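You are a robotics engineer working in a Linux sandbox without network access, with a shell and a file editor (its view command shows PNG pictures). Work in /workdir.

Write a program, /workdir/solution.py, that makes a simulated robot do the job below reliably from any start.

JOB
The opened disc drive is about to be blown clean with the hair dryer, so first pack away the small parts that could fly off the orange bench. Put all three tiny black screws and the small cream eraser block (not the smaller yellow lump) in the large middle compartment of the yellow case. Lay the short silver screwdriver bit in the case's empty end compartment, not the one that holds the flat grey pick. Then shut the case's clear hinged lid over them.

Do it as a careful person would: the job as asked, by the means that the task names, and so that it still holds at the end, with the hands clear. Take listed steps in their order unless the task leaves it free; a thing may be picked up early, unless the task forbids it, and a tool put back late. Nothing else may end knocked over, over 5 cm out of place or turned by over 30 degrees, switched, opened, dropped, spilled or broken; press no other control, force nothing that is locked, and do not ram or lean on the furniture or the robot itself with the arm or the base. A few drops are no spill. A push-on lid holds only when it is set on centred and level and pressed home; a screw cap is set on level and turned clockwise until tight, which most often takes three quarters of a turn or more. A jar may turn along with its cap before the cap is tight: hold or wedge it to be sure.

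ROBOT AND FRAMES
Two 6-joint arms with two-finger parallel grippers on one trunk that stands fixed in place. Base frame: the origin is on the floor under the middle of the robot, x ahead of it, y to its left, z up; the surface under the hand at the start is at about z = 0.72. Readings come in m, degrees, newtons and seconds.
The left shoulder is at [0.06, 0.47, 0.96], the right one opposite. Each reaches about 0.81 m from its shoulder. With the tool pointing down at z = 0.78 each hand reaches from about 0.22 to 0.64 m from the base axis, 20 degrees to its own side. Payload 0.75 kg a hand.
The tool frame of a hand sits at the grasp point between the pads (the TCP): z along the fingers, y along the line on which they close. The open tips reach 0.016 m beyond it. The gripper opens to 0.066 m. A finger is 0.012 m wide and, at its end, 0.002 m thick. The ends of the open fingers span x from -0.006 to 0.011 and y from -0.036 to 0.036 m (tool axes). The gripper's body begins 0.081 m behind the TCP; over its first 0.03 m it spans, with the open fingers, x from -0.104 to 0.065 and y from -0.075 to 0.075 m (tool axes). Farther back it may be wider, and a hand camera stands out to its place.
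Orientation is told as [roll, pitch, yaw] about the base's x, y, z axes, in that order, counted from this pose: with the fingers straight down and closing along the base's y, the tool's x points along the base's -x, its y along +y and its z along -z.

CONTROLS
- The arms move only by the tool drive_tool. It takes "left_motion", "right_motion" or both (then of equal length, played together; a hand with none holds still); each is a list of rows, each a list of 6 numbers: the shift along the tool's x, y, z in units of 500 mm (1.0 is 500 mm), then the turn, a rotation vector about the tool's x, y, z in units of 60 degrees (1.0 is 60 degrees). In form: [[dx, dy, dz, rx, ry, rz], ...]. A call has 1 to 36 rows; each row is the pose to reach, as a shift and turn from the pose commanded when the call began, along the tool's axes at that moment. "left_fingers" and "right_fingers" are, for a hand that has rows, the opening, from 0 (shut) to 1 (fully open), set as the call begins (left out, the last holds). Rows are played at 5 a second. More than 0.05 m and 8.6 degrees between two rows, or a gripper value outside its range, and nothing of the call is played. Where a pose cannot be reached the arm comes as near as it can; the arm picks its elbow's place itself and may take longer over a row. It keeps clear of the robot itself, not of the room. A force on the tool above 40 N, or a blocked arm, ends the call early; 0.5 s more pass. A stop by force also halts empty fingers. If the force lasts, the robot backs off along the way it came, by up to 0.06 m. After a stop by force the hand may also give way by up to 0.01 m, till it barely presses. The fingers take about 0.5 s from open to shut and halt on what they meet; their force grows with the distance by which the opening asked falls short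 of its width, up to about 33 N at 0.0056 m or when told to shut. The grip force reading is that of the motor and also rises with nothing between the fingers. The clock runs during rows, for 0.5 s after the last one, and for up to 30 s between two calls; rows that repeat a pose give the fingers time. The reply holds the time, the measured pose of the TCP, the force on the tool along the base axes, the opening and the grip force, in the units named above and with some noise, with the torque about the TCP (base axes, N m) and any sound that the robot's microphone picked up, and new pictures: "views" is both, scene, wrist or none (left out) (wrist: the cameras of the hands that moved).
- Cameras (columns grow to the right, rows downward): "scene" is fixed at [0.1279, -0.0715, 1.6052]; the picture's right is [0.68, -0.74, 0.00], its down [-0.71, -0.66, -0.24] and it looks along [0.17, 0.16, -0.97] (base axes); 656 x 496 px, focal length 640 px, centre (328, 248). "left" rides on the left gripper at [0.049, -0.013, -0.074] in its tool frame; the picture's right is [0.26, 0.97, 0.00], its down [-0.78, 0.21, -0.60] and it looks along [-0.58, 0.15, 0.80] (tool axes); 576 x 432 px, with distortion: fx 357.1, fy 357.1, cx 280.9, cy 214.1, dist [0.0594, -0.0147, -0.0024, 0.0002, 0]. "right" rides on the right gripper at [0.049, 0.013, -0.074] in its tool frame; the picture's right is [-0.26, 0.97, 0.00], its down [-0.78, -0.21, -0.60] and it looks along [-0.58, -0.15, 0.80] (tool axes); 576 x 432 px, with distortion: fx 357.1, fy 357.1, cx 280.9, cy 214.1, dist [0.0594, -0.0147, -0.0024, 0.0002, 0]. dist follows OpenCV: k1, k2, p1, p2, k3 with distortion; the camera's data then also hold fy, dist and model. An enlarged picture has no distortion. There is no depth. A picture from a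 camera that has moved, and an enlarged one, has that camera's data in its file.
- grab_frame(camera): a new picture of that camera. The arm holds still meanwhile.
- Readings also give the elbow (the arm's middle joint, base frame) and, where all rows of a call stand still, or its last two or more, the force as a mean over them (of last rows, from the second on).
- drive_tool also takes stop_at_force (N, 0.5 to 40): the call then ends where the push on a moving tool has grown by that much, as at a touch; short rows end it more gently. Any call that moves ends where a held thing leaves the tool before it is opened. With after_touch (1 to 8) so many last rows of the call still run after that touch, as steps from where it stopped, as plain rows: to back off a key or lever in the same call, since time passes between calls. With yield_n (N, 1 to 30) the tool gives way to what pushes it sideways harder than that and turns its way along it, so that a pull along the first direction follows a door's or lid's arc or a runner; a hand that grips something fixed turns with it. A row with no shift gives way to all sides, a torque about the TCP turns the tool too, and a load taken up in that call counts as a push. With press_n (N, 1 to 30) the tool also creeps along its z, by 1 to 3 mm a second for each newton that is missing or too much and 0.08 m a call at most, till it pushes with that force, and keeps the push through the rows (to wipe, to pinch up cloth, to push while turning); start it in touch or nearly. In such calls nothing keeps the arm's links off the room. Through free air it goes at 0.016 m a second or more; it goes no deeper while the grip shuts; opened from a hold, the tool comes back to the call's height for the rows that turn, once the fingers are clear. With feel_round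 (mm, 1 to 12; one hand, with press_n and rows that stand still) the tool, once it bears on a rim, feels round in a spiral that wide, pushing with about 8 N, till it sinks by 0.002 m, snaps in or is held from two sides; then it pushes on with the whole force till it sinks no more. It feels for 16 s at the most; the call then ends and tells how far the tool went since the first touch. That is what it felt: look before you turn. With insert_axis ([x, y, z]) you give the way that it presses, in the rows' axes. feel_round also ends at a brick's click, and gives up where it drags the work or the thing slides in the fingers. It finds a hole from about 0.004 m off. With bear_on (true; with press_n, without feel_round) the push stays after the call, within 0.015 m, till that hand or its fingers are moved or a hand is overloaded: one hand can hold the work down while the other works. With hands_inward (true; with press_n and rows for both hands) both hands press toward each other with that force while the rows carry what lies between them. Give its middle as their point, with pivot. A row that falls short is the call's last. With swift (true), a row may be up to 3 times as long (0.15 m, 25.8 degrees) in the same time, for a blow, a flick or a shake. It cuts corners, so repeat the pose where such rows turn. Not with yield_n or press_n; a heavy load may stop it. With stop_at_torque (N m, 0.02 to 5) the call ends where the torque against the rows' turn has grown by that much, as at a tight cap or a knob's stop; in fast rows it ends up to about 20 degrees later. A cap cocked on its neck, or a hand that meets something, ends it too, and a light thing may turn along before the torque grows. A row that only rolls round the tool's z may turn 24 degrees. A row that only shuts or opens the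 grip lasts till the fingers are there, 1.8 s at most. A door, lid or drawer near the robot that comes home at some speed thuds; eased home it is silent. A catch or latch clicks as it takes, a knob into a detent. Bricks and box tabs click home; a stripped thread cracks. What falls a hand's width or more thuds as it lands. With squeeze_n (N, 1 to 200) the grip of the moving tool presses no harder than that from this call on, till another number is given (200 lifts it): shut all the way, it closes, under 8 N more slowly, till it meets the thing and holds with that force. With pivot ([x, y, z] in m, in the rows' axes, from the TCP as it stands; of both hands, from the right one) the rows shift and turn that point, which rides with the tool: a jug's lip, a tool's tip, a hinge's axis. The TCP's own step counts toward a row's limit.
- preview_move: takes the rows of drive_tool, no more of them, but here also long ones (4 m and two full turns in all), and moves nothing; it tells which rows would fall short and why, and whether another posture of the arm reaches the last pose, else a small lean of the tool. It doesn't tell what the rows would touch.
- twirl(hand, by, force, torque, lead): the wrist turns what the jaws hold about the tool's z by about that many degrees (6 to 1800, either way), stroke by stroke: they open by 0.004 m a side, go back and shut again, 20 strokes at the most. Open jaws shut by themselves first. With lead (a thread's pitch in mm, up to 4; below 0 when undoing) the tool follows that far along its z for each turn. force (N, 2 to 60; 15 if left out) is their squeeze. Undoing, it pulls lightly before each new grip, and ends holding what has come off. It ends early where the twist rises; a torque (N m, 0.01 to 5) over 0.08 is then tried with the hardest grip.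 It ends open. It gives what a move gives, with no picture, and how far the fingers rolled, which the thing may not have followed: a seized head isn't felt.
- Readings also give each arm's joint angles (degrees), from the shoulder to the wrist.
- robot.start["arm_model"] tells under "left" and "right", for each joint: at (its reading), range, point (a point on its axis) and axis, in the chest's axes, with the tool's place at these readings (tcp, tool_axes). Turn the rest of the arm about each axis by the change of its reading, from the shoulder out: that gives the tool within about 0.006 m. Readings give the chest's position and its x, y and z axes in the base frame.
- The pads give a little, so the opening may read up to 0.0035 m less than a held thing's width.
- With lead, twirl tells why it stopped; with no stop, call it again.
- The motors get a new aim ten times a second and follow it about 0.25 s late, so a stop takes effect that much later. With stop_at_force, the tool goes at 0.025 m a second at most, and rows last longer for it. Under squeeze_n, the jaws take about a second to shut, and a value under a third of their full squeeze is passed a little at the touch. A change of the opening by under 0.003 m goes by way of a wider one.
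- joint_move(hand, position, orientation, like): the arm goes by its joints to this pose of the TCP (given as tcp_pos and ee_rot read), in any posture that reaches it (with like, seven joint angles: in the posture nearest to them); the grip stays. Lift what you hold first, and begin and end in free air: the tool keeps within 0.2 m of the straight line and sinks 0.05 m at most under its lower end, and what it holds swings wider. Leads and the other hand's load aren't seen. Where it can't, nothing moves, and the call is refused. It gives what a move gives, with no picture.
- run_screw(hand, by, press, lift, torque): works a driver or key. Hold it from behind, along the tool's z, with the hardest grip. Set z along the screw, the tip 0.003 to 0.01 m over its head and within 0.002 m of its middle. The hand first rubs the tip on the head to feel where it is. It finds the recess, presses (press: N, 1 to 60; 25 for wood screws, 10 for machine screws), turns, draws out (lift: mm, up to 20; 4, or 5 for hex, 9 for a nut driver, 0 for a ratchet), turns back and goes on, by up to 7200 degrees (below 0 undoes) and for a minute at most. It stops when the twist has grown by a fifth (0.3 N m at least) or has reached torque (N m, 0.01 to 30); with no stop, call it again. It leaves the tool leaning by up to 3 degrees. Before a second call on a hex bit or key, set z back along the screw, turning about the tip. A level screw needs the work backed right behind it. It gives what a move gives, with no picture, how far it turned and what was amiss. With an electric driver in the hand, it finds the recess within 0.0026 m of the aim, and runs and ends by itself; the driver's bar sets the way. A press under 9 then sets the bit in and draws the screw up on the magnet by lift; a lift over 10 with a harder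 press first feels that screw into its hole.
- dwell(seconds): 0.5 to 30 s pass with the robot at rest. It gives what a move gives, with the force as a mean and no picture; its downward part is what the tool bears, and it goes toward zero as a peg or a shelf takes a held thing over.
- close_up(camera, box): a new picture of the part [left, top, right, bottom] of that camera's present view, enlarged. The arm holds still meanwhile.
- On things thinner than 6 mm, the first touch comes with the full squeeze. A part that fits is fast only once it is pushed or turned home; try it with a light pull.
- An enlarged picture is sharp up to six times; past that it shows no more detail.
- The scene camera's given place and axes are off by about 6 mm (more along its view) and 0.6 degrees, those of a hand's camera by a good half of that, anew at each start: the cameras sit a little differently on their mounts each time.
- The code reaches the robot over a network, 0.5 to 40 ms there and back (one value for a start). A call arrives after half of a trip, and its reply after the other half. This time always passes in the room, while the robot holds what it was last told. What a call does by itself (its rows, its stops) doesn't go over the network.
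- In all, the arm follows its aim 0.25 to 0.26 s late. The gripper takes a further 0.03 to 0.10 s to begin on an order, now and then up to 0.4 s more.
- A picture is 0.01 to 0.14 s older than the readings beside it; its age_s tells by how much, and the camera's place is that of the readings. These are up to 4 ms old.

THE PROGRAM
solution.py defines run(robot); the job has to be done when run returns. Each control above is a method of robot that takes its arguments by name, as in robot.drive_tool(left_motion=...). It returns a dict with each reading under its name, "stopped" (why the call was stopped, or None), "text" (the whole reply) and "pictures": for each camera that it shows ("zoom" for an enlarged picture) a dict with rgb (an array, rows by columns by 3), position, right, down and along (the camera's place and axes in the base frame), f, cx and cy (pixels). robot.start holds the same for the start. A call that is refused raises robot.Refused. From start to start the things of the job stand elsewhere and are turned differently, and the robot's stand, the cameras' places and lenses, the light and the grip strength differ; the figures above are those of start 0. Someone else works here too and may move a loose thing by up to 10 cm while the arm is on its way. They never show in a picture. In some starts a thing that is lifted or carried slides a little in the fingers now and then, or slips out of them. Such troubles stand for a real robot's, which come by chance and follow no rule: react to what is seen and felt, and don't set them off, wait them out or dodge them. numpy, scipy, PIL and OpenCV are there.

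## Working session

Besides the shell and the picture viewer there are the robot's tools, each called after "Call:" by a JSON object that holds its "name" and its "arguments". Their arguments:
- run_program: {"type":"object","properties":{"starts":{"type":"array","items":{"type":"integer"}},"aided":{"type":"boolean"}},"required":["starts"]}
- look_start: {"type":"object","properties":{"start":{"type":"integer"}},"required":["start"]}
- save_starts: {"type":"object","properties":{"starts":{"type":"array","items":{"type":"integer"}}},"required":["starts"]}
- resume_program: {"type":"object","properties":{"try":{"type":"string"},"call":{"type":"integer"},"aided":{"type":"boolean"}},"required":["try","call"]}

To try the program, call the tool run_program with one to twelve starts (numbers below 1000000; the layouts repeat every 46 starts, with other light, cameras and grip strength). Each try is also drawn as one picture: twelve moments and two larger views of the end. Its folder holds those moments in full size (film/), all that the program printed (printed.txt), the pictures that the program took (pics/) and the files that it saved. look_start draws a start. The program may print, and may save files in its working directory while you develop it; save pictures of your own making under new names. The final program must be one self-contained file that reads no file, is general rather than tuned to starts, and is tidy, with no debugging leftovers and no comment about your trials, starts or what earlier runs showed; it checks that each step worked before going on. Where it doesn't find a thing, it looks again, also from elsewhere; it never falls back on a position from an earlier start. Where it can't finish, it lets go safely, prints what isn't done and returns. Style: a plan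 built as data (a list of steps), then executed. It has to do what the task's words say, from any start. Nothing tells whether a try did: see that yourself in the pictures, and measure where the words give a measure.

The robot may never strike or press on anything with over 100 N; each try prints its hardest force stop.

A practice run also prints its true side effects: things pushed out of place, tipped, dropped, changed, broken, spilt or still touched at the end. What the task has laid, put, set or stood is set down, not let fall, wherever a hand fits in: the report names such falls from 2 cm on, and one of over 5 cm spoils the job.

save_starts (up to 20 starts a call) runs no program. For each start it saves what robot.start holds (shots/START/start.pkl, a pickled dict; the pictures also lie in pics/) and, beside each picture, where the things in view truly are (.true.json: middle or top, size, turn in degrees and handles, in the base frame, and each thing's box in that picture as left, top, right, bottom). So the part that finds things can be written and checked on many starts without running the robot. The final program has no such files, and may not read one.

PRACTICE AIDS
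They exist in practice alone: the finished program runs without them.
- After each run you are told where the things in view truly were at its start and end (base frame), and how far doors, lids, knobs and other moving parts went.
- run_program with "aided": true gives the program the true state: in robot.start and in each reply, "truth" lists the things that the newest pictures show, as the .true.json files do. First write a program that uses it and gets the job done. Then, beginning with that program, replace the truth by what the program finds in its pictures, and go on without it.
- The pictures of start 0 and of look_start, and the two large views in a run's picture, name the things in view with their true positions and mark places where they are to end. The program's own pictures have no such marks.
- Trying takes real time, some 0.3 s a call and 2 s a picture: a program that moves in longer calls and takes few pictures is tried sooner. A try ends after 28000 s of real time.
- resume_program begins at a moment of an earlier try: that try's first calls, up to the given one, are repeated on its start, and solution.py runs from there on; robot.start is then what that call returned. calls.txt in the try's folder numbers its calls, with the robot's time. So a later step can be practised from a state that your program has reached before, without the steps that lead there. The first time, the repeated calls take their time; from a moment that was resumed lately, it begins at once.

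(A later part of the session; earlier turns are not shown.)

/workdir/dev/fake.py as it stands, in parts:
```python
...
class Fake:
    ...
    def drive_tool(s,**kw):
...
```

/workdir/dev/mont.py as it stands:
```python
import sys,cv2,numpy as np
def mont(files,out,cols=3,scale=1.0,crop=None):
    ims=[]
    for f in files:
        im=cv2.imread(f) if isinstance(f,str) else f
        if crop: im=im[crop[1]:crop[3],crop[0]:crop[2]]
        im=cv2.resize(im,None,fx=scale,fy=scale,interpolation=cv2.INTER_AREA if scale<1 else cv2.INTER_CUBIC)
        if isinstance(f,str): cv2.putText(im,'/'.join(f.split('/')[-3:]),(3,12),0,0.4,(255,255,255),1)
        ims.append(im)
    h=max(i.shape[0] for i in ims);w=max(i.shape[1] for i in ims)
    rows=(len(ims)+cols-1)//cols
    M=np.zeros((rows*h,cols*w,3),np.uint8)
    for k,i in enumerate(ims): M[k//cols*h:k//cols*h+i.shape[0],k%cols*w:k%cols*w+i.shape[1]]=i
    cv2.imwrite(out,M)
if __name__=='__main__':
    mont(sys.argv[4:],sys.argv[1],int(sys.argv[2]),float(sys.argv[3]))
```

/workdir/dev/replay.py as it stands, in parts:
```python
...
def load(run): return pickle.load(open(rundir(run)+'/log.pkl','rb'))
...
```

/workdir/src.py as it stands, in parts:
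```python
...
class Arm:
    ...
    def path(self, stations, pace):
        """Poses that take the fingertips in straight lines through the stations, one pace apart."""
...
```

```bash
cd /workdir && cat parts/20_case.py && cat dev/show.py && ls dev
```

```text
# ---------------------------------------------------------------- the case
# Its frame lies on the bench under its middle: x runs from the empty end to the
# end with the pick, and y from the hinge to the front.

RIM = 18 * MM
FLOOR = 3 * MM
DIVIDERS = np.array([-35.5, 23.5]) * MM
HINGE = np.array([0, -41, 17]) * MM
LID_BLOCK = np.array([[-57, 0, -2], [57, 80, 3]]) * MM
CASE_CORNERS = np.array(list(itertools.product((-67, 67), (-43, 39), (0, 18)))) * MM
# Edges of the rim in mm: the axis across the edge, its place on that axis, the
# side on which the bright rim lies, and its extent.
RIM_EDGES = [(0, -66.7, 1, -34, 35), (0, -57.1, -1, -32, 30), (0, 57.1, 1, -32, 30), (0, 66.7, -1, -34, 35),
             (1, 39.0, -1, -62, 62), (1, 32.9, 1, -54, 54), (1, -34.9, -1, -54, 54),
             (1, -38.5, 1, -63, -52), (1, -38.5, 1, 50, 62)]


def rim_pieces():
    """Short pieces of the rim's edges: middles, directions toward the bright side, half extents."""
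    pieces = []
    for axis, place, side, start, end in RIM_EDGES:
        across, along = np.eye(3)[axis], np.eye(3)[1 - axis]
        cuts = np.linspace(start, end, round((end - start) / 10) + 1)
        pieces += [((across * place + along * (a + b) / 2) * MM + UP * RIM, across * side, along * (b - a) / 2 * MM)
                   for a, b in zip(cuts, cuts[1:])]
    return [np.array(column) for column in zip(*pieces)]


RIM_MIDDLES, RIM_NORMALS, RIM_SPANS = rim_pieces()


def brightness(rgb):
    return np.log(rgb[..., 1] + 12)


def search_rim(view, case, reach, turns, scales):
    """Coarse search round a guess: rays of the rim's pieces where its pattern matches best."""
    half = reach + 90 * MM
    rgb, clear = view.sample(carry(case, plane_grid(half, half, MM, RIM)))
    level = cv2.GaussianBlur(brightness(rgb), (0, 0), 1.2)
    usable = ndimage.binary_erosion(clear, iterations=3)
    slope_y, slope_x = (slope * usable for slope in np.gradient(level))
    middle, span = round(half / MM), round(reach / MM)
    best_score, best = -np.inf, None
    for angle in turns:
        rotation = turn(2, angle)
        slopes = [np.tanh(8 * (slope_x * rotation[0, k] + slope_y * rotation[1, k])) for k in (0, 1)]
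        for scale in scales:
            middles = (RIM_MIDDLES * [scale, scale, 1]) @ rotation.T
            score = np.zeros((2 * span + 1, 2 * span + 1))
            for (column, row), normal in zip(np.rint(middles[:, :2] / MM).astype(int) + middle, RIM_NORMALS):
                axis = int(normal[1] != 0)
                score += normal[axis] * slopes[axis][row - span:row + span + 1, column - span:column + span + 1]
            if score.max() > best_score:
                row, column = np.unravel_index(score.argmax(), score.shape)
                best_score, best = score.max(), middles + np.array([column - span, row - span, 0]) * MM
    return np.arange(len(best)), view.rays(view.project(carry(case, best)))


def trace_rim(view, case, gate):
    """Fine search: the rim's pieces that show within the gate of their expected places, and their rays."""
    offsets = np.arange(-gate - 1.5 * MM, gate + 1.5 * MM, 0.1 * MM)
    points = (RIM_MIDDLES[:, None, None] + RIM_SPANS[:, None, None] * np.linspace(-1, 1, 9)[:, None, None]
              + RIM_NORMALS[:, None, None] * offsets[:, None])
    rgb, clear = view.sample(carry(case, points.reshape(-1, len(offsets), 3)))
    slopes = ndimage.gaussian_filter1d(brightness(rgb), 3, axis=1, order=1).reshape(points.shape[:3]) * 10
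    slopes = np.median(slopes, axis=1)
    peaks = (slopes == ndimage.maximum_filter1d(slopes, 7, axis=1)) & (np.abs(offsets) <= gate)
    scores = np.minimum(slopes, 0.3) * peaks * np.exp(-0.7 * (offsets / gate) ** 2)
    pieces = np.flatnonzero((scores.max(axis=1) > 0.06) & clear.reshape(len(points), -1).all(axis=1))
    found = RIM_MIDDLES + RIM_NORMALS * offsets[scores.argmax(axis=1), None]
    return pieces, view.rays(view.project(carry(case, found[pieces])))


def rim_misses(camera, case, pieces, rays):
    """By how many mm the rays pass their pieces of the rim."""
    hits = hit_level(invert(case) @ camera, rays, RIM)
    return ((hits - RIM_MIDDLES[pieces]) * RIM_NORMALS[pieces]).sum(axis=1) / MM


def robust_fit(misses, start, spread, scale):
    """Parameters that make the misses small and stay within about their spread of zero."""
    def residuals(x):
        raw = misses(x * spread) / scale
        return np.r_[raw / (1 + raw ** 2 / 2) ** 0.4, x]
    return least_squares(residuals, start / spread, method="lm", max_nfev=30 * len(start)).x * spread


def fit_case(view, guess, spread, reach, turns, scales=(1.0,)):
    return refine_case(view, guess, spread, search_rim(view, guess, reach, turns, scales))


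def refine_case(view, guess, spread, seen):
    """The case's pose near a guess, and the pieces of the rim that bear it out."""
    change = np.zeros(6)
    for scale, gate in ((1.0, 2.5 * MM), (0.6, 1.5 * MM), (0.35, MM), (0.3, MM)):
        change = robust_fit(lambda x: rim_misses(view.camera, guess @ nudge(x), *seen), change, spread, scale)
        seen = trace_rim(view, guess @ nudge(change), gate)
    case = guess @ nudge(change)
    return case, seen[0][np.abs(rim_misses(view.camera, case, *seen)) < 0.6]


def spot_case(view):
    """Rough pose of the case from its colour and size; it may be half a turn off."""
    grid = plane_grid(0.3, 0.45, 2 * MM, BENCH_Z + RIM) + [0.45, 0, 0]
    rgb, clear = view.sample(grid)
    mask = (is_yellow(*channels(rgb, 0.6)) & clear).astype(np.uint8)
    mask = cv2.morphologyEx(mask, cv2.MORPH_CLOSE, np.ones((5, 5), np.uint8))
    found = []
    for outline in cv2.findContours(mask, cv2.RETR_EXTERNAL, cv2.CHAIN_APPROX_NONE)[0]:
        centre, length, width, yaw = bounding_rectangle(grid[outline[:, 0, 1], outline[:, 0, 0]])
        misfit = abs(length - 134 * MM) + abs(width - 82 * MM)
        if misfit < 35 * MM:
            found.append((misfit, on_bench(centre, yaw)))
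    return min(found, key=lambda entry: entry[0])[1] if found else None


def bounding_rectangle(points):
    """Middle, length, width and direction of the smallest rectangle round points seen from above."""
    centre, sides, angle = cv2.minAreaRect((points[:, :2] / MM).astype(np.float32))
    return np.array(centre) * MM, max(sides) * MM, min(sides) * MM, (angle + 90 * (sides[0] < sides[1])) * DEG


def lid_frame(case, angle):
    return case @ pose(HINGE, turn(0, angle))


def lid_corners(case, *angles):
    return np.vstack([carry(lid_frame(case, angle), block_points(LID_BLOCK, 1)) for angle in angles])


def measure_lid(view, case):
    """The angle at which the pale edges of the clear lid show best."""
    cells = MM / view.pixel_size(case[:3, 3])
    blue = np.log(cv2.GaussianBlur(view.rgb[..., 2], (0, 0), 0.4 * cells) + 25)
    lines = ndimage.maximum_filter(ndimage.white_tophat(blue, round(5 * cells)), round(2 * cells))
    sides = [[x, y, 1] for x in (-56, 56) for y in range(10, 76, 2)]
    outline = np.array(sides + [[x, 77, 1] for x in range(-56, 57, 2)]) * MM
    angles = np.arange(181) * DEG
    pixels = np.array([view.project(carry(lid_frame(case, angle), outline)) for angle in angles])
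    strength = ndimage.map_coordinates(lines, [pixels[..., 1], pixels[..., 0]], order=1)
    return angles[np.tanh(strength / 0.3).mean(axis=1).argmax()]


"""show.py run cols scale  idx|by ... : montage of the program's pictures with projected fingertips and case rim"""
import sys;sys.path.insert(0,'/workdir/dev')
from replay import *
from mont import mont
m=module()
def draw(run,i,L,marks=True):
    v=view(m,run,i,L);x=L[i][3];im=np.ascontiguousarray(v.rgb[...,::-1].astype(np.uint8))
    def dots(P,c):
        for u in v.project(P):
            if np.abs(u).max()<5000: cv2.circle(im,tuple(int(round(a)) for a in u),2,c,-1)
    if marks and 'tool' in x:
        dots(m.carry(x['tool'],[[.008,s*x['gap']/2,.0163] for s in (1,-1)]),(0,255,0))
        if x.get('case') is not None: dots(m.carry(x['case'],m.RIM_MIDDLES),(255,0,0))
    if marks and 'centre' in x: dots([x['centre']+np.array([np.cos(x['yaw']),np.sin(x['yaw']),0])*d for d in ((0,) if x['kind']=='screw' else (-.02,0,.02))],(255,255,0))
    cv2.putText(im,f"{os.path.basename(rundir(run))[4:]} {i} {x.get('by')}",(4,22),0,0.75,(255,255,255),2);return im
if __name__=='__main__':
    ims=[]
    for run in sorted(glob.glob('/workdir/runs/'+sys.argv[1])):
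        L=load(run)
        for a in sys.argv[4:]:
            ims+=[draw(run,i,L,not os.environ.get('RAW')) for i in ([int(a)] if a.isdigit() else [i for i,e in enumerate(L) if e[3].get('by')==a and 'camera' in e[3]])]
    mont(ims,'/workdir/view/a.png',int(sys.argv[2]),float(sys.argv[3]));print(len(ims))
base0.py
build.sh
e1.py
e2.py
e3.py
fake.py
fit1.py
fit2.py
fit3.py
fit4.py
fit5.py
k1.py
kin0.py
lagfit.py
ls.py
ls2.py
mont.py
moves.py
plot.py
rect.py
replay.py
show.py
sub.py
surveys.py
t_cal.py
wrap.py
x1.py
x2.py
x3.py
```

```bash
cd /workdir && cat > dev/calls.py <<'E'
"""calls.py run from to : brief list of calls"""
import sys;sys.path.insert(0,'/workdir/dev')
from replay import *
np.set_printoptions(precision=1,suppress=True,linewidth=200)
L=load(sys.argv[1])
for i in range(int(sys.argv[2]),min(len(L),int(sys.argv[3])+1)):
    n,kw,r,x=L[i]
    s=x.get('side')
    if n=='drive_tool':
        s='left' if 'left_motion' in kw else 'right'
        print(i,s[0],len(kw[s+'_motion']),{k:round(v,3) for k,v in kw.items() if 'motion' not in k},x.get('by'),'tip',(x['tip']-[0,0,.72])*1000 if 'tip' in x else None,'err',x.get('err'),'tcp',np.array(r[s+'_tcp_pos'])*1000,'F',np.array(r[s+'_force']),'gap',round(r[s+'_finger_gap']*1000,1),r[s+'_finger_force'],r['stopped'] or '',r.get('heard') or '')
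    else: print(i,n,x.get('by'))
E
python3 dev/calls.py 013_start49 40 56; echo; python3 dev/calls.py 013_start49 66 79; echo;  python3 dev/calls.py 013_start47 72 86
```

```text
40 close_up calibrate
41 r 32 {'right_fingers': 1.0} move/travel tip [ 277.8 -399.   242.2] err [ 0.8  1.  -1.8] tcp [ 277.4 -396.2  979. ] F [12.3  4.8  1.1] gap 66.0 0.1  
42 grab_frame calibrate
43 close_up locate_case
44 l 13 {'left_fingers': 0.235} move/travel tip [373.5 133.  133.9] err [-1.2 -1.2 -1.1] tcp [377.8 125.7 867.6] F [-12.3  15.7  -0.3] gap 15.6 0.1  
45 l 9 {} move/travel tip [376.4 134.3  31.4] err [1.7 0.  1. ] tcp [379.5 126.4 765.1] F [ 2.5 -3.5  5.8] gap 15.6 0.2  
46 close_up find_again
47 l 7 {} move/reach_for tip [374.5 135.7  12.5] err [ 1.   0.4 -0.9] tcp [377.4 127.8 746.2] F [ 4.2 -5.6  4.5] gap 15.6 0.1  
48 l 6 {} move/reach_for tip [373.  136.5   5.2] err [0.4 0.4 0.7] tcp [375.8 128.6 738.9] F [ 4.  -3.9  5.7] gap 15.6 0.0  
49 l 2 {} glide/g tip [371.8 137.6   2.5] err [-0.9  1.5  2. ] tcp [374.7 129.7 736.1] F [-13.6  15.8   7.8] gap 15.6 0.1  
50 l 2 {} glide/g tip [371.9 137.5   2.5] err [-0.7  1.4  5. ] tcp [374.8 129.6 736.1] F [-12.5  14.1  14.1] gap 15.2 0.1  
51 l 2 {} feel_down/g tip [371.8 137.6   2.5] err [-0.1  0.1 -0. ] tcp [374.7 129.7 736.1] F [ 1.  -2.2  7.6] gap 15.6 0.0  
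52 l 6 {'squeeze_n': 14, 'left_fingers': 0.0} None tip None err None tcp [374.4 128.7 735.9] F [ 0.2 -1.4  5.5] gap 0.4 0.8  
53 l 9 {} move/transfer tip [374.7 134.7  30.8] err [ 0.3  0.5 -1.2] tcp [377.8 127.  764.5] F [ 0.8 -2.2 -9. ] gap 0.0 0.0  
54 l 9 {} move/travel tip [374.6 135.7 133.9] err [-0.2  1.  -1.1] tcp [378.8 128.5 867.6] F [-1.7  0.6 -8.6] gap 0.0 0.1  
55 l 12 {'left_fingers': 1.0} move/travel tip [276.7 397.4 244.8] err [-0.3 -2.6  0.8] tcp [284.  399.8 980. ] F [11.8 -6.2  1.6] gap 66.0 0.1  
56 grab_frame survey

66 close_up bench_views
67 r 27 {'right_fingers': 0.235} move/travel tip [504.8 -94.7 132.2] err [-4.4 -0.4 -2.8] tcp [ 505.2 -103.6  867.6] F [-19.  -10.1   1.6] gap 15.6 0.0  
68 r 11 {} move/travel tip [483.3   1.3  26.7] err [-4.2  0.7 -1.1] tcp [484.4  -6.9 762.6] F [-18.8 -14.7   6.5] gap 15.6 0.2  
69 r 2 {} move/travel tip [486.6   2.6  27.3] err [-0.9  2.  -0.6] tcp [487.6  -5.8 763.1] F [-5.7 -4.6  4.8] gap 15.6 0.2  
70 close_up find_again
71 r 6 {} move/reach_for tip [484.9  10.8  15.6] err [-0.8  0.   0.3] tcp [485.9   2.4 751.5] F [-20.  -15.9   7.3] gap 15.6 0.1  
72 r 7 {} move/reach_for tip [483.2  19.1   9.7] err [-0.6 -0.1  0. ] tcp [484.2  10.9 745.7] F [-20.  -16.3   7.5] gap 15.6 0.0  
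73 r 2 {} glide/g tip [482.7  18.9   7.1] err [-1.1 -0.4  1.4] tcp [483.7  10.7 743.1] F [-17.9 -15.1   8.8] gap 15.6 0.2  
74 r 2 {} glide/g tip [484.4  20.3   7.1] err [0.6 1.  4.4] tcp [485.4  12.  743.1] F [-21.7 -18.3  12.2] gap 16.0 1.5  
75 r 2 {} feel_down/g tip [485.6  20.4   7.2] err [1.2 0.1 0.1] tcp [486.5  12.1 743.3] F [-21.  -14.8   7.8] gap 15.6 0.0  
76 r 6 {'squeeze_n': 14, 'right_fingers': 0.0} None tip None err None tcp [487.5  13.7 744.3] F [-0.9 -1.4  3.7] gap 0.8 33.4  
77 r 10 {} None tip None err None tcp [492.   10.3 753.4] F [-20.7 -15.7   6.5] gap 0.0 25.7 stopped in row 4 (right hand): the held thing left the tool; the commanded pose is now the measured one 
78 r 13 {} move/travel tip [511.6 -86.7 130.5] err [-1.8  2.2 -4.5] tcp [511.8 -96.  865.9] F [19.2 11.2 -5.8] gap 0.0 26.0  
79 r 27 {'right_fingers': 1.0} move/travel tip [ 276.5 -398.5  241.3] err [-0.5  1.5 -2.7] tcp [ 276.1 -395.5  978. ] F [11.1  3.6  1.4] gap 66.0 0.0  

72 close_up bench_views
73 close_up bench_views
74 r 20 {'right_fingers': 0.235} move/travel tip [ 421.7 -160.7  135.7] err [-3.5 -0.1  0.7] tcp [ 426.3 -169.1  872. ] F [-11.3  -6.5   2.1] gap 14.9 0.0  
75 r 9 {} move/travel tip [ 424.7 -159.9   32.2] err [-0.5  0.7  2.1] tcp [ 430.5 -170.1  768.2] F [-7.2 -5.   5.6] gap 14.9 0.1  
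76 close_up find_again
77 r 7 {} move/reach_for tip [ 426.6 -155.    13.3] err [-0.6 -0.1 -0.8] tcp [ 432.6 -165.5  749.3] F [-9.2 -7.5  6.2] gap 14.9 0.0  
78 r 6 {} move/reach_for tip [ 427.  -150.9    5.7] err [-0.2 -0.4 -0.2] tcp [ 433.1 -161.4  741.7] F [-9.2 -7.1  7.4] gap 14.9 0.0  
79 r 2 {} glide/g tip [ 427.3 -151.     1.6] err [ 0.  -0.5 -0.3] tcp [ 433.4 -161.6  737.6] F [-10.2  -8.3   7.5] gap 15.1 0.3  
80 r 2 {} glide/g tip [ 427.8 -150.6    1.6] err [ 0.5 -0.1  2.7] tcp [ 433.9 -161.3  737.6] F [-13.  -10.8  15.6] gap 15.8 1.7  
81 r 2 {} glide/g tip [ 428.1 -150.6    1.5] err [ 0.8 -0.1  5.6] tcp [ 434.2 -161.3  737.5] F [-11.9 -10.7  17.9] gap 16.2 2.9  
82 r 2 {} feel_down/g tip [ 428.  -150.6    1.6] err [-0.1 -0.   0.1] tcp [ 434.1 -161.3  737.6] F [-10.1  -8.3  10.4] gap 16.2 3.4  
83 r 6 {'squeeze_n': 14, 'right_fingers': 0.0} None tip None err None tcp [ 433.7 -160.3  737.7] F [-6.9 -5.3  6.4] gap 0.0 0.1  
84 r 10 {} move/transfer tip [ 428.7 -161.4   29.7] err [ 1.5  0.2 -2.3] tcp [ 434.5 -171.8  765.7] F [ 10.5   8.3 -11.3] gap 0.0 0.2  
85 r 9 {} move/travel tip [ 429.5 -162.5  133.2] err [ 0.7 -1.  -1.8] tcp [ 434.  -171.2  869.5] F [ 1.   0.5 -8.5] gap 0.0 0.0  
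86 r 19 {'right_fingers': 1.0} move/travel tip [ 277.6 -401.2  242. ] err [ 0.6 -1.2 -2. ] tcp [ 281.4 -397.4  977. ] F [11.8  4.9 -0.7] gap 65.7 0.1  
```

```bash
cd /workdir && for r in 013_start49 013_start47 013_start87; do echo == $r; grep -E "grip|holds|touch|seen|TROUBLE|!!" runs/$r/dev.txt | head -32 | cut -c1-150; done
```

```text
== 013_start49
43 grip screw [373.25 135.75] left [270.   5.   0.] 2.9 t 1.4
46   seen screw [-0.24 -0.02] 71.6
51   touch [-0.85  1.54  1.98]
53 TROUBLE the screw is not properly in the fingers
66 grip screw [484.25  15.  ] right [300. -40. -15.] 19.2 t 1.8
70   seen screw [ 0.72 -1.05] -72.9
75   touch [1.8  1.09 1.54]
77    !! stopped in row 4 (right hand): the held thing left the tool; the commanded pose is now the measured one ['stopped in row 4 (right hand): the 
77 TROUBLE the right arm stopped: stopped in row 4 (right hand): the held thing left the tool; the commanded pose is now the measured one
90 TROUBLE no arm can take the screw where it lies
101 TROUBLE no arm can take the screw where it lies
112 TROUBLE no arm can take the screw where it lies
123 TROUBLE no arm can take the screw where it lies
== 013_start47
42 grip screw [336.5  136.25] right [330. -30.   0.] 6.6 t 1.5
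46   seen screw [-3.54 -7.68] 48.4
52   touch [ 0.39  0.15 -1.74]
54   holds 0.0008 z 28
56   holds 0.0013 z 30
73 grip screw [ 425.25 -152.5 ] right [180.  20.   0.] 4.1 t 1.2
76   seen screw [ 2.  -0.2] 0.0
82   touch [ 0.71 -0.08 -0.27]
84 TROUBLE the screw is not properly in the fingers
96 grip screw [470.25  -8.25] right [ 90. -15.  -5.] 5.2 t 1.4
99   seen screw [-0.91 -3.53] 71.6
105   touch [ 1.01  0.29 -0.85]
107   holds 0.0013 z 30
109   holds 0.0013 z 31
174 TROUBLE no screw is to be seen
232 TROUBLE no screw is to be seen
290 TROUBLE no screw is to be seen
348 TROUBLE no screw is to be seen
406 TROUBLE no screw is to be seen
464 TROUBLE no screw is to be seen
== 013_start87
41 grip screw [ 497. -171.] right [300.   5.   0.] 7.9 t 0.8
44   seen screw [-0.7 -1. ] -90.0
50   touch [-0.04  0.32  0.14]
52   holds 0.0032 z 30
54   holds 0.0032 z 29
71 grip screw [353.5  38.5] left [225.   5.   0.] 4.8 t 1.4
74   seen screw [-1.83 -0.63] 32.0
79   touch [-0.39 -0.32  0.99]
81   holds 0.0032 z 32
83   holds 0.0032 z 31
124 grip screw [321.9 -22.5] right [225.  10.   0.] 6.8 t 1.2
127   seen screw [ 0.  -0.1] 45.0
133   touch [-0.02  0.62 -0.19]
135   holds 0.0014 z 29
137   holds 0.0014 z 28
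153 grip eraser [392.88  52.83] right [  0. -15.   0.] 8.6 t 1.4
156   seen eraser [0.25 1.37] -0.8
162   touch [0.97 1.68 0.03]
164   holds 0.0113 z 30
166   holds 0.0113 z 29
208 TROUBLE no arm can take the bit where it lies
241 TROUBLE no arm can take the bit where it lies
274 TROUBLE no arm can take the bit where it lies
307 TROUBLE no arm can take the bit where it lies
340 TROUBLE no arm can take the bit where it lies
373 TROUBLE no arm can take the bit where it lies
```

```bash
cd /workdir && python3 dev/show.py '013*' 4 0.7 find_again
```

```text
9
```

View /workdir/view/a.png

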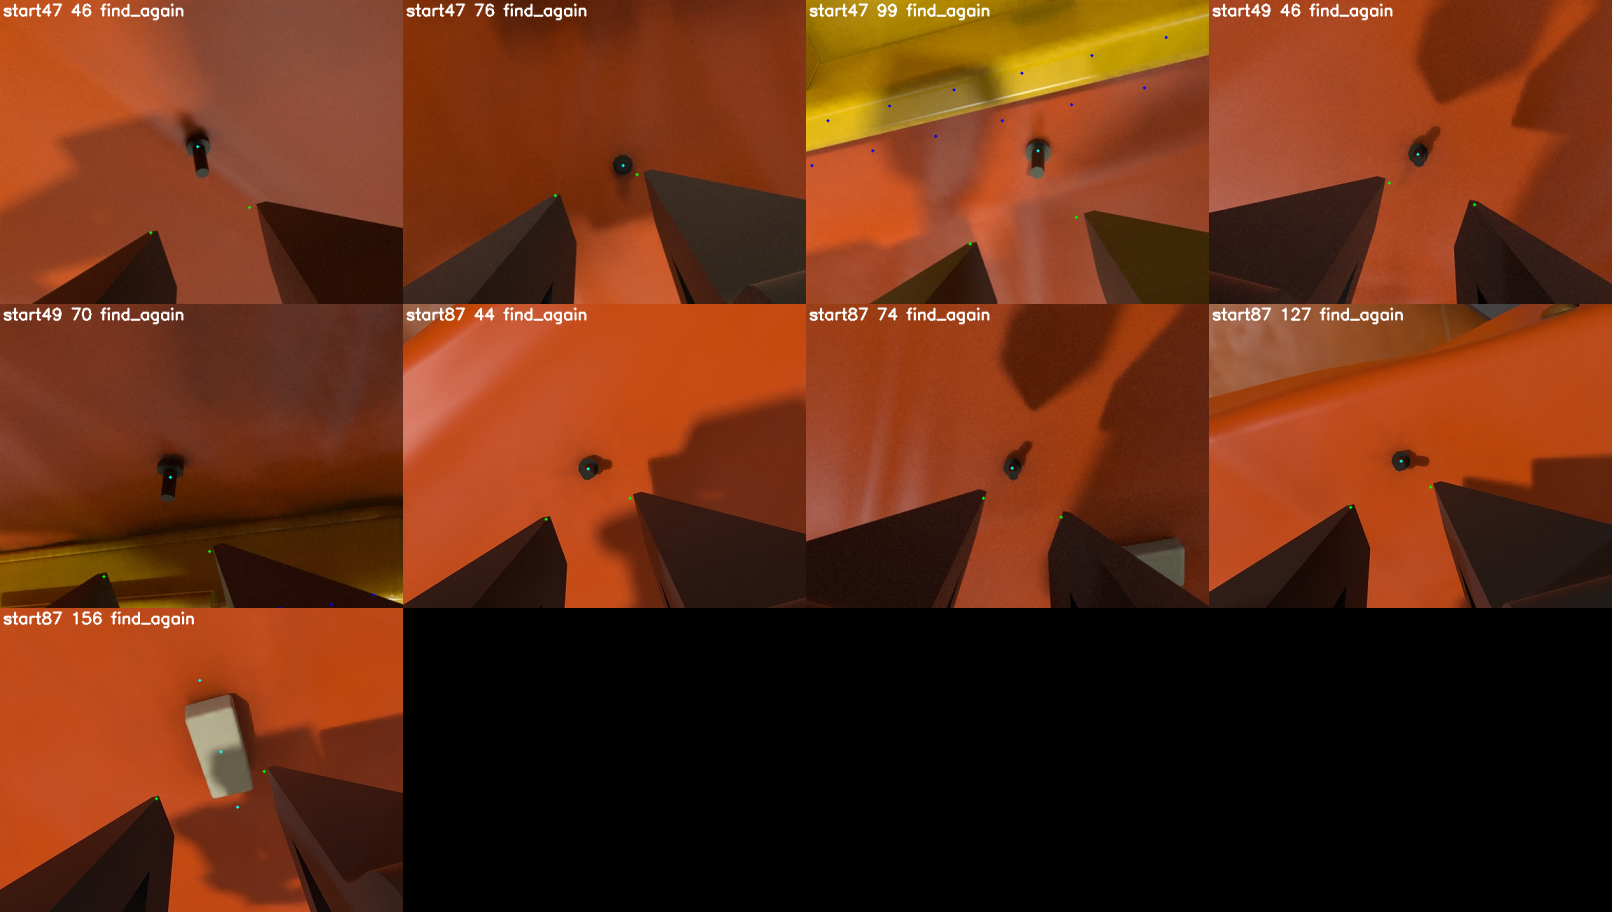

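```bash
cd /workdir && cp solution.py dev/last_build.py && sed -n 48,56p runs/013_start49/calls.txt | cut -c1-160; ls runs/013_start49; python3 dev/calls.py 013_start47 50 57;python3 dev/calls.py 013_start47 104 108;  python3 dev/calls.py 013_start87 49 53; python3 dev/calls.py 013_start87 132 136
cat > solution.py <<'E'
import numpy as np
def run(robot):
    s = robot.start
    side = 'left' if s['left_tcp_pos'][2] < s['right_tcp_pos'][2] else 'right'
    box = [170, 190, 330, 310] if side == 'left' else [240, 190, 400, 310]
    def pic(): robot.close_up(camera=side, box=box)
    def d(rows, f=None, **k):
        kw = {side + '_motion': rows}
        if f is not None: kw[side + '_fingers'] = f
        r = robot.drive_tool(**kw, **k); print(r[side + '_finger_gap'], r[side + '_finger_force'], r[side + '_tcp_pos'], r['stopped'], r.get('heard'))
    robot.grab_frame(camera=side)
    pic()
    d([[0] * 6] * 1, 0, squeeze_n=14); pic()
    d([[0] * 6] * 1); pic()
    d([[0] * 6] * 3); pic()
    d([[0, 0, -0.01, 0, 0, 0], [0, 0, -0.02, 0, 0, 0], [0, 0, -0.04, 0, 0, 0]]); pic()
    robot.grab_frame(camera=side)
E
```

```text
48 85.0 s drive_tool
49 85.9 s drive_tool
50 86.8 s drive_tool
51 87.7 s drive_tool
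52 89.8 s drive_tool
53 92.2 s drive_tool
54 94.5 s drive_tool
55 97.4 s drive_tool
56 97.4 s grab_frame
calls.txt
dev.txt
film
film.png
log.pkl
pics
printed.txt
solution.py
50 r 2 {} glide/g tip [334.6 131.1   0.6] err [-0.1 -0.4  0.9] tcp [336.5 127.2 738.8] F [ -7.6 -15.    8.5] gap 15.3 0.0  
51 r 2 {} glide/g tip [334.9 131.7   0.6] err [0.2 0.1 3.9] tcp [336.8 127.7 738.8] F [ -6.2 -12.9   7. ] gap 15.3 0.1  
52 r 2 {} feel_down/g tip [335.1 131.7   1. ] err [0.2 0.  0.4] tcp [337.  127.7 739.2] F [-10.8 -19.2   6.4] gap 15.1 0.1  
53 r 6 {'squeeze_n': 14, 'right_fingers': 0.0} None tip None err None tcp [338.3 128.3 738.9] F [-3.5 -7.2  6. ] gap 0.8 26.7  
54 r 11 {} move/transfer tip [325.4 114.8  28.5] err [-0.6 -1.6 -3.5] tcp [327.  110.9 766.6] F [10.7 22.3 -9. ] gap 0.8 26.3  
55 r 15 {} move/carry_over tip [488.4 -12.6  31.5] err [-0.3  2.7 -0.5] tcp [491.1 -12.2 768.9] F [-18.9 -21.4   3.7] gap 0.8 25.8  
56 r 6 {} move/carry_over tip [486.5 -51.5  29.9] err [-2.  -0.5 -2.1] tcp [489.6 -50.5 767.1] F [ 9.4  9.9 -7. ] gap 1.3 13.9  
57 close_up sight_case
104 r 2 {} glide/g tip [471.  -10.    1.3] err [1.1 0.2 5.2] tcp [474.4 -10.8 740.1] F [-17.6 -19.5  11.7] gap 16.2 1.1  
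105 r 2 {} feel_down/g tip [470.9  -9.9   1.3] err [-0.1  0.1  0. ] tcp [474.3 -10.7 740.1] F [-5.8 -7.3  5.8] gap 16.2 0.2  
106 r 6 {'squeeze_n': 14, 'right_fingers': 0.0} None tip None err None tcp [473.9  -9.6 740.1] F [ 1.4 -0.1  4.3] gap 1.3 13.5  
107 r 10 {} move/transfer tip [467.  -18.4  30.5] err [-0.2  0.  -1.5] tcp [470.2 -19.2 769.2] F [17.4 17.8 -8.7] gap 1.3 12.7  
108 r 19 {} move/carry_over tip [476.7  -9.7  32.2] err [-0.1  1.1  0.2] tcp [479.9  -8.2 769.3] F [-18.6 -22.8   3.2] gap 1.3 12.8  
49 r 2 {} glide/g tip [ 495.8 -172.     0.5] err [-0.   0.2  6. ] tcp [ 496.2 -171.2  737. ] F [ 3.1 -0.2 16. ] gap 15.4 0.2  
50 r 2 {} feel_down/g tip [ 495.8 -171.9    0.6] err [0.  0.1 0.1] tcp [ 496.2 -171.1  737.1] F [3.5 1.4 8.2] gap 15.4 0.7  
51 r 6 {'squeeze_n': 14, 'right_fingers': 0.0} None tip None err None tcp [ 495.8 -169.9  737.4] F [-12.   -8.9   5.1] gap 3.2 13.0  
52 r 10 {} move/transfer tip [ 497.  -170.9   29.5] err [-1.2  0.  -2.5] tcp [ 497.3 -169.8  766. ] F [-0.7  0.1 -9.1] gap 3.2 13.0  
53 r 16 {} move/carry_over tip [508.6  51.7  31.1] err [ 0.5 -2.8 -0.9] tcp [505.3  39.1 763.6] F [-15.7 -18.5   6. ] gap 3.2 13.6  
132 r 2 {} glide/g tip [321.1 -22.6   0.8] err [-0.   0.7  5.8] tcp [320.7 -22.3 737.5] F [ 3.1  4.7 12.6] gap 15.6 0.2  
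133 r 2 {} feel_down/g tip [321.1 -22.7   0.8] err [-0.  -0.1  0. ] tcp [320.7 -22.4 737.5] F [0.4 1.1 7.4] gap 15.6 0.1  
134 r 6 {'squeeze_n': 14, 'right_fingers': 0.0} None tip None err None tcp [322.5 -23.9 737.4] F [3.3 4.  7.3] gap 1.4 13.3  
135 r 10 {} move/transfer tip [325.1 -19.3  29.4] err [ 0.1  0.1 -2.6] tcp [324.6 -19.  766.2] F [-1.6 -1.  -9.3] gap 1.4 13.2  
136 r 30 {} move/carry_over tip [505.5  56.6  32.3] err [-0.9  0.4  0.3] tcp [496.4  41.7 759.5] F [-7.1 -9.3  5.6] gap 1.4 13.5  
```

Call:
{"name": "resume_program", "arguments": {"try": "013_start49", "call": 51}}

```text
start 49: the program ran to its end; ended at 92 s after 11 calls; force stops 0; side effects: none; picture: runs/014_start49/film.png
truly, at the start (base frame, m): laptop screw middle [0.373, 0.136, 0.723], turned 147.0 degrees; screw case middle well top [0.457, 0.073, 0.723], turned -45.0 degrees; laptop screw middle [0.308, 0.031, 0.723], turned 179.0 degrees; laptop screw middle [0.484, 0.014, 0.723], turned 162.0 degrees; eraser middle [0.298, 0.185, 0.723], turned -64.0 degrees; driver bit middle [0.322, 0.015, 0.723], turned -136.0 degrees; screw case near well top [0.428, 0.044, 0.723], turned -45.0 degrees; clear case lid middle [0.499, 0.038, 0.774], turned to 110.0 degrees (shut 0.0, open 180.0); laser sled middle [0.565, 0.403, 0.76], slid to 0.0 (shut 0.0, open 0.016); drive spindle middle [0.602, 0.395, 0.76], turned to -0.0 degrees (shut 0.0, open 360.0); disc tray middle [0.593, 0.409, 0.756], slid to 0.0 (shut 0.0, open 0.095); screw case middle [0.46, 0.078, 0.729], turned -45.0 degrees; disc drive middle [0.603, 0.393, 0.758], turned -56.0 degrees; near memory clip middle [0.604, 0.268, 0.748], turned to 0.0 degrees (shut 0.0, open 4.0); memory module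 middle [0.623, 0.298, 0.746], turned -40.0 degrees; zero knob middle [0.351, 0.504, 0.755], turned to -0.0 degrees (shut -90.0, open 90.0)
truly, at the end (base frame, m): screw case middle well top [0.457, 0.073, 0.723], turned -45.0 degrees; eraser middle [0.298, 0.185, 0.723], turned -64.0 degrees; driver bit middle [0.322, 0.015, 0.723], turned -136.0 degrees; screw case near well top [0.428, 0.044, 0.723], turned -45.0 degrees; clear case lid middle [0.499, 0.038, 0.774], turned to 110.1 degrees (shut 0.0, open 180.0); screw case middle [0.46, 0.078, 0.729], turned -45.0 degrees; prying pick middle [0.48, 0.119, 0.724], turned -45.0 degrees; black laptop lid middle [0.611, 0.301, 0.723], turned to -0.0 degrees (shut 0.0, open 125.0); opened laptop middle [0.612, 0.302, 0.74], turned -40.0 degrees; memory module middle [0.623, 0.298, 0.746], turned -40.0 degrees; hair dryer cord middle [0.669, 0.028, 0.726]; test lead middle [0.27, 0.447, 0.73]; laser sled middle [0.565, 0.403, 0.76], slid to 0.0 (shut 0.0, open 0.016); disc drive middle [0.603, 0.393, 0.758], turned -56.0 degrees; mains tester middle [0.731, 0.15, 0.727], turned 50.0 degrees; drive spindle middle [0.602, 0.395, 0.76], turned to -0.0 degrees (shut 0.0, open 360.0)
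truly, parts that move: clear case lid turns from 0 (shut) to 180 (open) degrees: 110 at the start, 110 to 110.1 on the way, 110.1 at the end; laser sled slides from 0 (shut) to 16 (open) mm: 0 at the start, 0 to 0 on the way, 0 at the end; drive spindle turns from 0 (shut) to 360 (open) degrees: -0 at the start, -0 to -0 on the way, -0 at the end; disc tray slides from 0 (shut) to 95 (open) mm: 0 at the start, 0 to 0 on the way, 0 at the end; near memory clip turns from 0 (shut) to 4 (open) degrees: 0 at the start, 0 to 0 on the way, 0 at the end; zero knob turns from -90 (shut) to 90 (open) degrees: -0 at the start, -0 to -0 on the way, -0 at the end; range dial turns from 0 (shut) to 330 (open) degrees: -0 at the start, -0 to -0 on the way, -0 at the end; black laptop lid turns from 0 (shut) to 125 (open) degrees: -0 at the start, -0 to -0 on the way, -0 at the end
0.0004 0.6 [0.3743, 0.1288, 0.7359] None None
0.0004 1.5 [0.3743, 0.1288, 0.7359] None None
0.0004 0.4 [0.3743, 0.1288, 0.7359] None None
0.0 0.2 [0.3704, 0.1335, 0.7372] None None
```

```bash
cd /workdir && ls runs/014_start49/pics/*.png; cat dev/mont.py; cat > dev/pics.py <<'E'
import sys,glob,cv2,os;sys.path.insert(0,'/workdir/dev')
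from mont import mont
fs=sum((sorted(glob.glob('/workdir/runs/'+g)) for g in sys.argv[3:]),[])
ims=[]
for f in fs:
    im=cv2.imread(f);im=cv2.resize(im,(576,432));cv2.putText(im,f.split('/')[-3][:3]+' '+os.path.basename(f),(4,22),0,.7,(255,255,255),2);ims.append(im)
mont(ims,'/workdir/view/a.png',int(sys.argv[1]),float(sys.argv[2]));print(len(ims))
E
python3 dev/pics.py 4 0.7 '014_start49/pics/*.png'
```

```text
runs/014_start49/pics/064_left.png
runs/014_start49/pics/065_zoom.png
runs/014_start49/pics/067_zoom.png
runs/014_start49/pics/069_zoom.png
runs/014_start49/pics/071_zoom.png
runs/014_start49/pics/074_zoom.png
runs/014_start49/pics/075_left.png
import sys,cv2,numpy as np
def mont(files,out,cols=3,scale=1.0,crop=None):
    ims=[]
    for f in files:
        im=cv2.imread(f) if isinstance(f,str) else f
        if crop: im=im[crop[1]:crop[3],crop[0]:crop[2]]
        im=cv2.resize(im,None,fx=scale,fy=scale,interpolation=cv2.INTER_AREA if scale<1 else cv2.INTER_CUBIC)
        if isinstance(f,str): cv2.putText(im,'/'.join(f.split('/')[-3:]),(3,12),0,0.4,(255,255,255),1)
        ims.append(im)
    h=max(i.shape[0] for i in ims);w=max(i.shape[1] for i in ims)
    rows=(len(ims)+cols-1)//cols
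    M=np.zeros((rows*h,cols*w,3),np.uint8)
    for k,i in enumerate(ims): M[k//cols*h:k//cols*h+i.shape[0],k%cols*w:k%cols*w+i.shape[1]]=i
    cv2.imwrite(out,M)
if __name__=='__main__':
    mont(sys.argv[4:],sys.argv[1],int(sys.argv[2]),float(sys.argv[3]))
7
```

View /workdir/view/a.png

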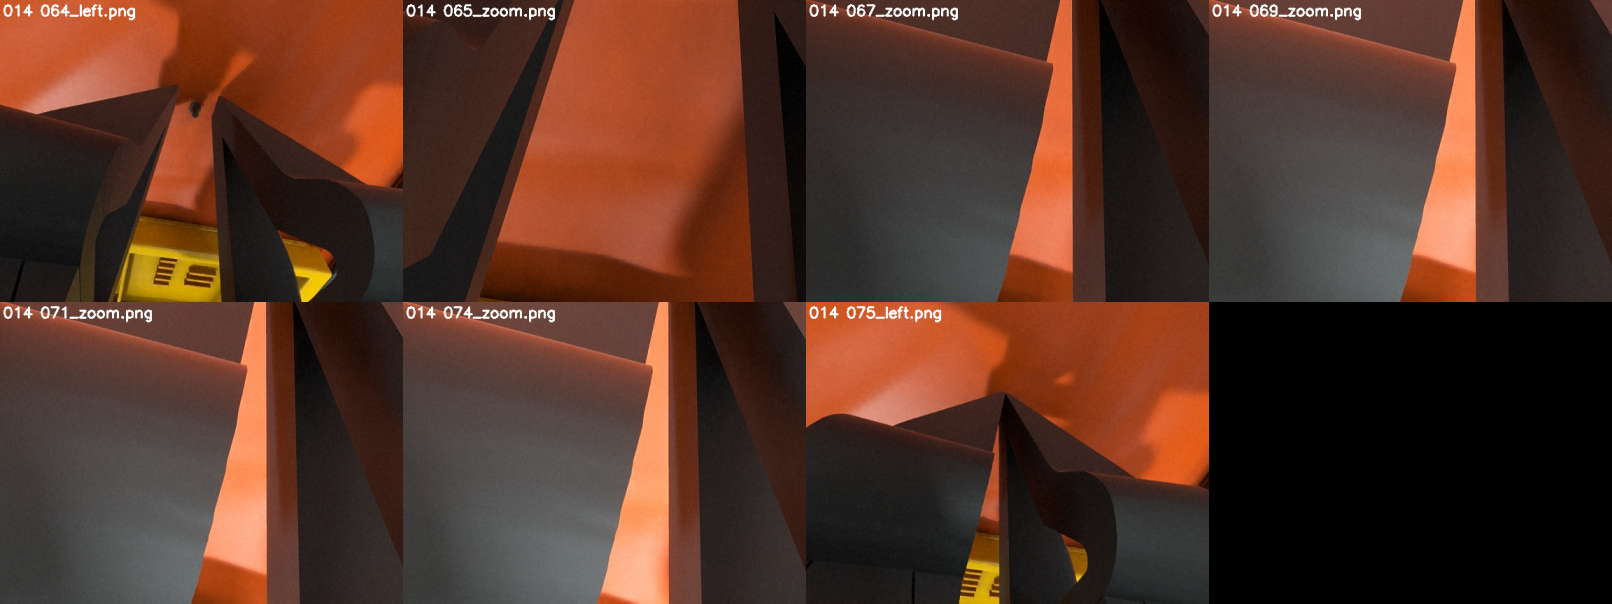

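```bash
cd /workdir && cat > dev/raw.py <<'E'
import numpy as np
Z = [0] * 6
def setup(robot):
    global side, R, box
    s = robot.start; R = robot
    side = 'left' if s['left_tcp_pos'][2] < s['right_tcp_pos'][2] else 'right'
    box = [225, 100, 345, 190] if side == 'left' else [215, 100, 335, 190]
def pic(): R.close_up(camera=side, box=box)
def whole(): R.grab_frame(camera=side)
def d(rows, f=None, **k):
    kw = {side + '_motion': rows}
    if f is not None: kw[side + '_fingers'] = f / 66
    r = R.drive_tool(**kw, **k); print(f, round(r[side + '_finger_gap'] * 1000, 1), r[side + '_finger_force'], r[side + '_tcp_pos'], r['stopped'] or '', r.get('heard') or ''); return r
def lift(mm): return d([[0, 0, -z / 500, 0, 0, 0] for z in np.linspace(0, mm, 6)[1:]])
E
cp dev/raw.py solution.py; cat >> solution.py <<'E'
def run(robot):
    setup(robot); pic()
    d([Z] * 6, 0, squeeze_n=14); pic()
    lift(22); pic()
    d([Z] * 3, 6); pic()
    d([Z] * 3, 60); whole()
    lift(100); whole()
E
```

```text
(no output)
```

Call:
{"name": "resume_program", "arguments": {"try": "013_start49", "call": 51}}

```text
start 49: the program ran to its end; ended at 96 s after 11 calls; force stops 0; side effects: none; picture: runs/015_start49/film.png
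truly, at the start (base frame, m): laptop screw middle [0.373, 0.136, 0.723], turned 147.0 degrees; screw case middle well top [0.457, 0.073, 0.723], turned -45.0 degrees; laptop screw middle [0.308, 0.031, 0.723], turned 179.0 degrees; laptop screw middle [0.484, 0.014, 0.723], turned 162.0 degrees; eraser middle [0.298, 0.185, 0.723], turned -64.0 degrees; driver bit middle [0.322, 0.015, 0.723], turned -136.0 degrees; screw case near well top [0.428, 0.044, 0.723], turned -45.0 degrees; clear case lid middle [0.499, 0.038, 0.774], turned to 110.0 degrees (shut 0.0, open 180.0); laser sled middle [0.565, 0.403, 0.76], slid to 0.0 (shut 0.0, open 0.016); drive spindle middle [0.602, 0.395, 0.76], turned to -0.0 degrees (shut 0.0, open 360.0); disc tray middle [0.593, 0.409, 0.756], slid to 0.0 (shut 0.0, open 0.095); screw case middle [0.46, 0.078, 0.729], turned -45.0 degrees; disc drive middle [0.603, 0.393, 0.758], turned -56.0 degrees; near memory clip middle [0.604, 0.268, 0.748], turned to 0.0 degrees (shut 0.0, open 4.0); memory module middle [0.623, 0.298, 0.746], turned -40.0 degrees; zero knob middle [0.351, 0.504, 0.755], turned to -0.0 degrees (shut -90.0, open 90.0)
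truly, at the end (base frame, m): laptop screw middle [0.413, 0.09, 0.723], turned -94.0 degrees; screw case middle well top [0.457, 0.073, 0.723], turned -45.0 degrees; laptop screw middle [0.308, 0.031, 0.723], turned 179.0 degrees; laptop screw middle [0.484, 0.014, 0.723], turned 162.0 degrees; eraser middle [0.298, 0.185, 0.723], turned -64.0 degrees; driver bit middle [0.322, 0.015, 0.723], turned -136.0 degrees; screw case near well top [0.428, 0.044, 0.723], turned -45.0 degrees; clear case lid middle [0.499, 0.038, 0.774], turned to 110.1 degrees (shut 0.0, open 180.0); screw case middle [0.46, 0.078, 0.729], turned -45.0 degrees; prying pick middle [0.48, 0.119, 0.724], turned -45.0 degrees; black laptop lid middle [0.611, 0.301, 0.723], turned to -0.0 degrees (shut 0.0, open 125.0); memory module middle [0.623, 0.298, 0.746], turned -40.0 degrees; opened laptop middle [0.612, 0.302, 0.74], turned -40.0 degrees; hair dryer cord middle [0.669, 0.028, 0.726]; laser sled middle [0.565, 0.403, 0.76], slid to 0.0 (shut 0.0, open 0.016); test lead middle [0.27, 0.447, 0.73]
truly, parts that move: clear case lid turns from 0 (shut) to 180 (open) degrees: 110 at the start, 110 to 110.1 on the way, 110.1 at the end; laser sled slides from 0 (shut) to 16 (open) mm: 0 at the start, 0 to 0 on the way, 0 at the end; drive spindle turns from 0 (shut) to 360 (open) degrees: -0 at the start, -0 to -0 on the way, -0 at the end; disc tray slides from 0 (shut) to 95 (open) mm: 0 at the start, 0 to 0 on the way, 0 at the end; near memory clip turns from 0 (shut) to 4 (open) degrees: 0 at the start, 0 to 0 on the way, 0 at the end; zero knob turns from -90 (shut) to 90 (open) degrees: -0 at the start, -0 to -0 on the way, -0 at the end; black laptop lid turns from 0 (shut) to 125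 (open) degrees: -0 at the start, -0 to -0 on the way, -0 at the end
0 0.4 0.2 [0.3742, 0.1285, 0.7358]  
None 0.0 0.0 [0.3702, 0.1339, 0.7384]  
6 6.4 0.0 [0.3701, 0.1347, 0.7397]  
60 59.6 0.0 [0.3706, 0.1343, 0.7404]  
None 59.6 0.0 [0.3748, 0.1238, 0.8357]
```

```bash
cd /workdir && python3 dev/pics.py 3 0.9 '015_start49/pics/*.png'
```

```text
6
```

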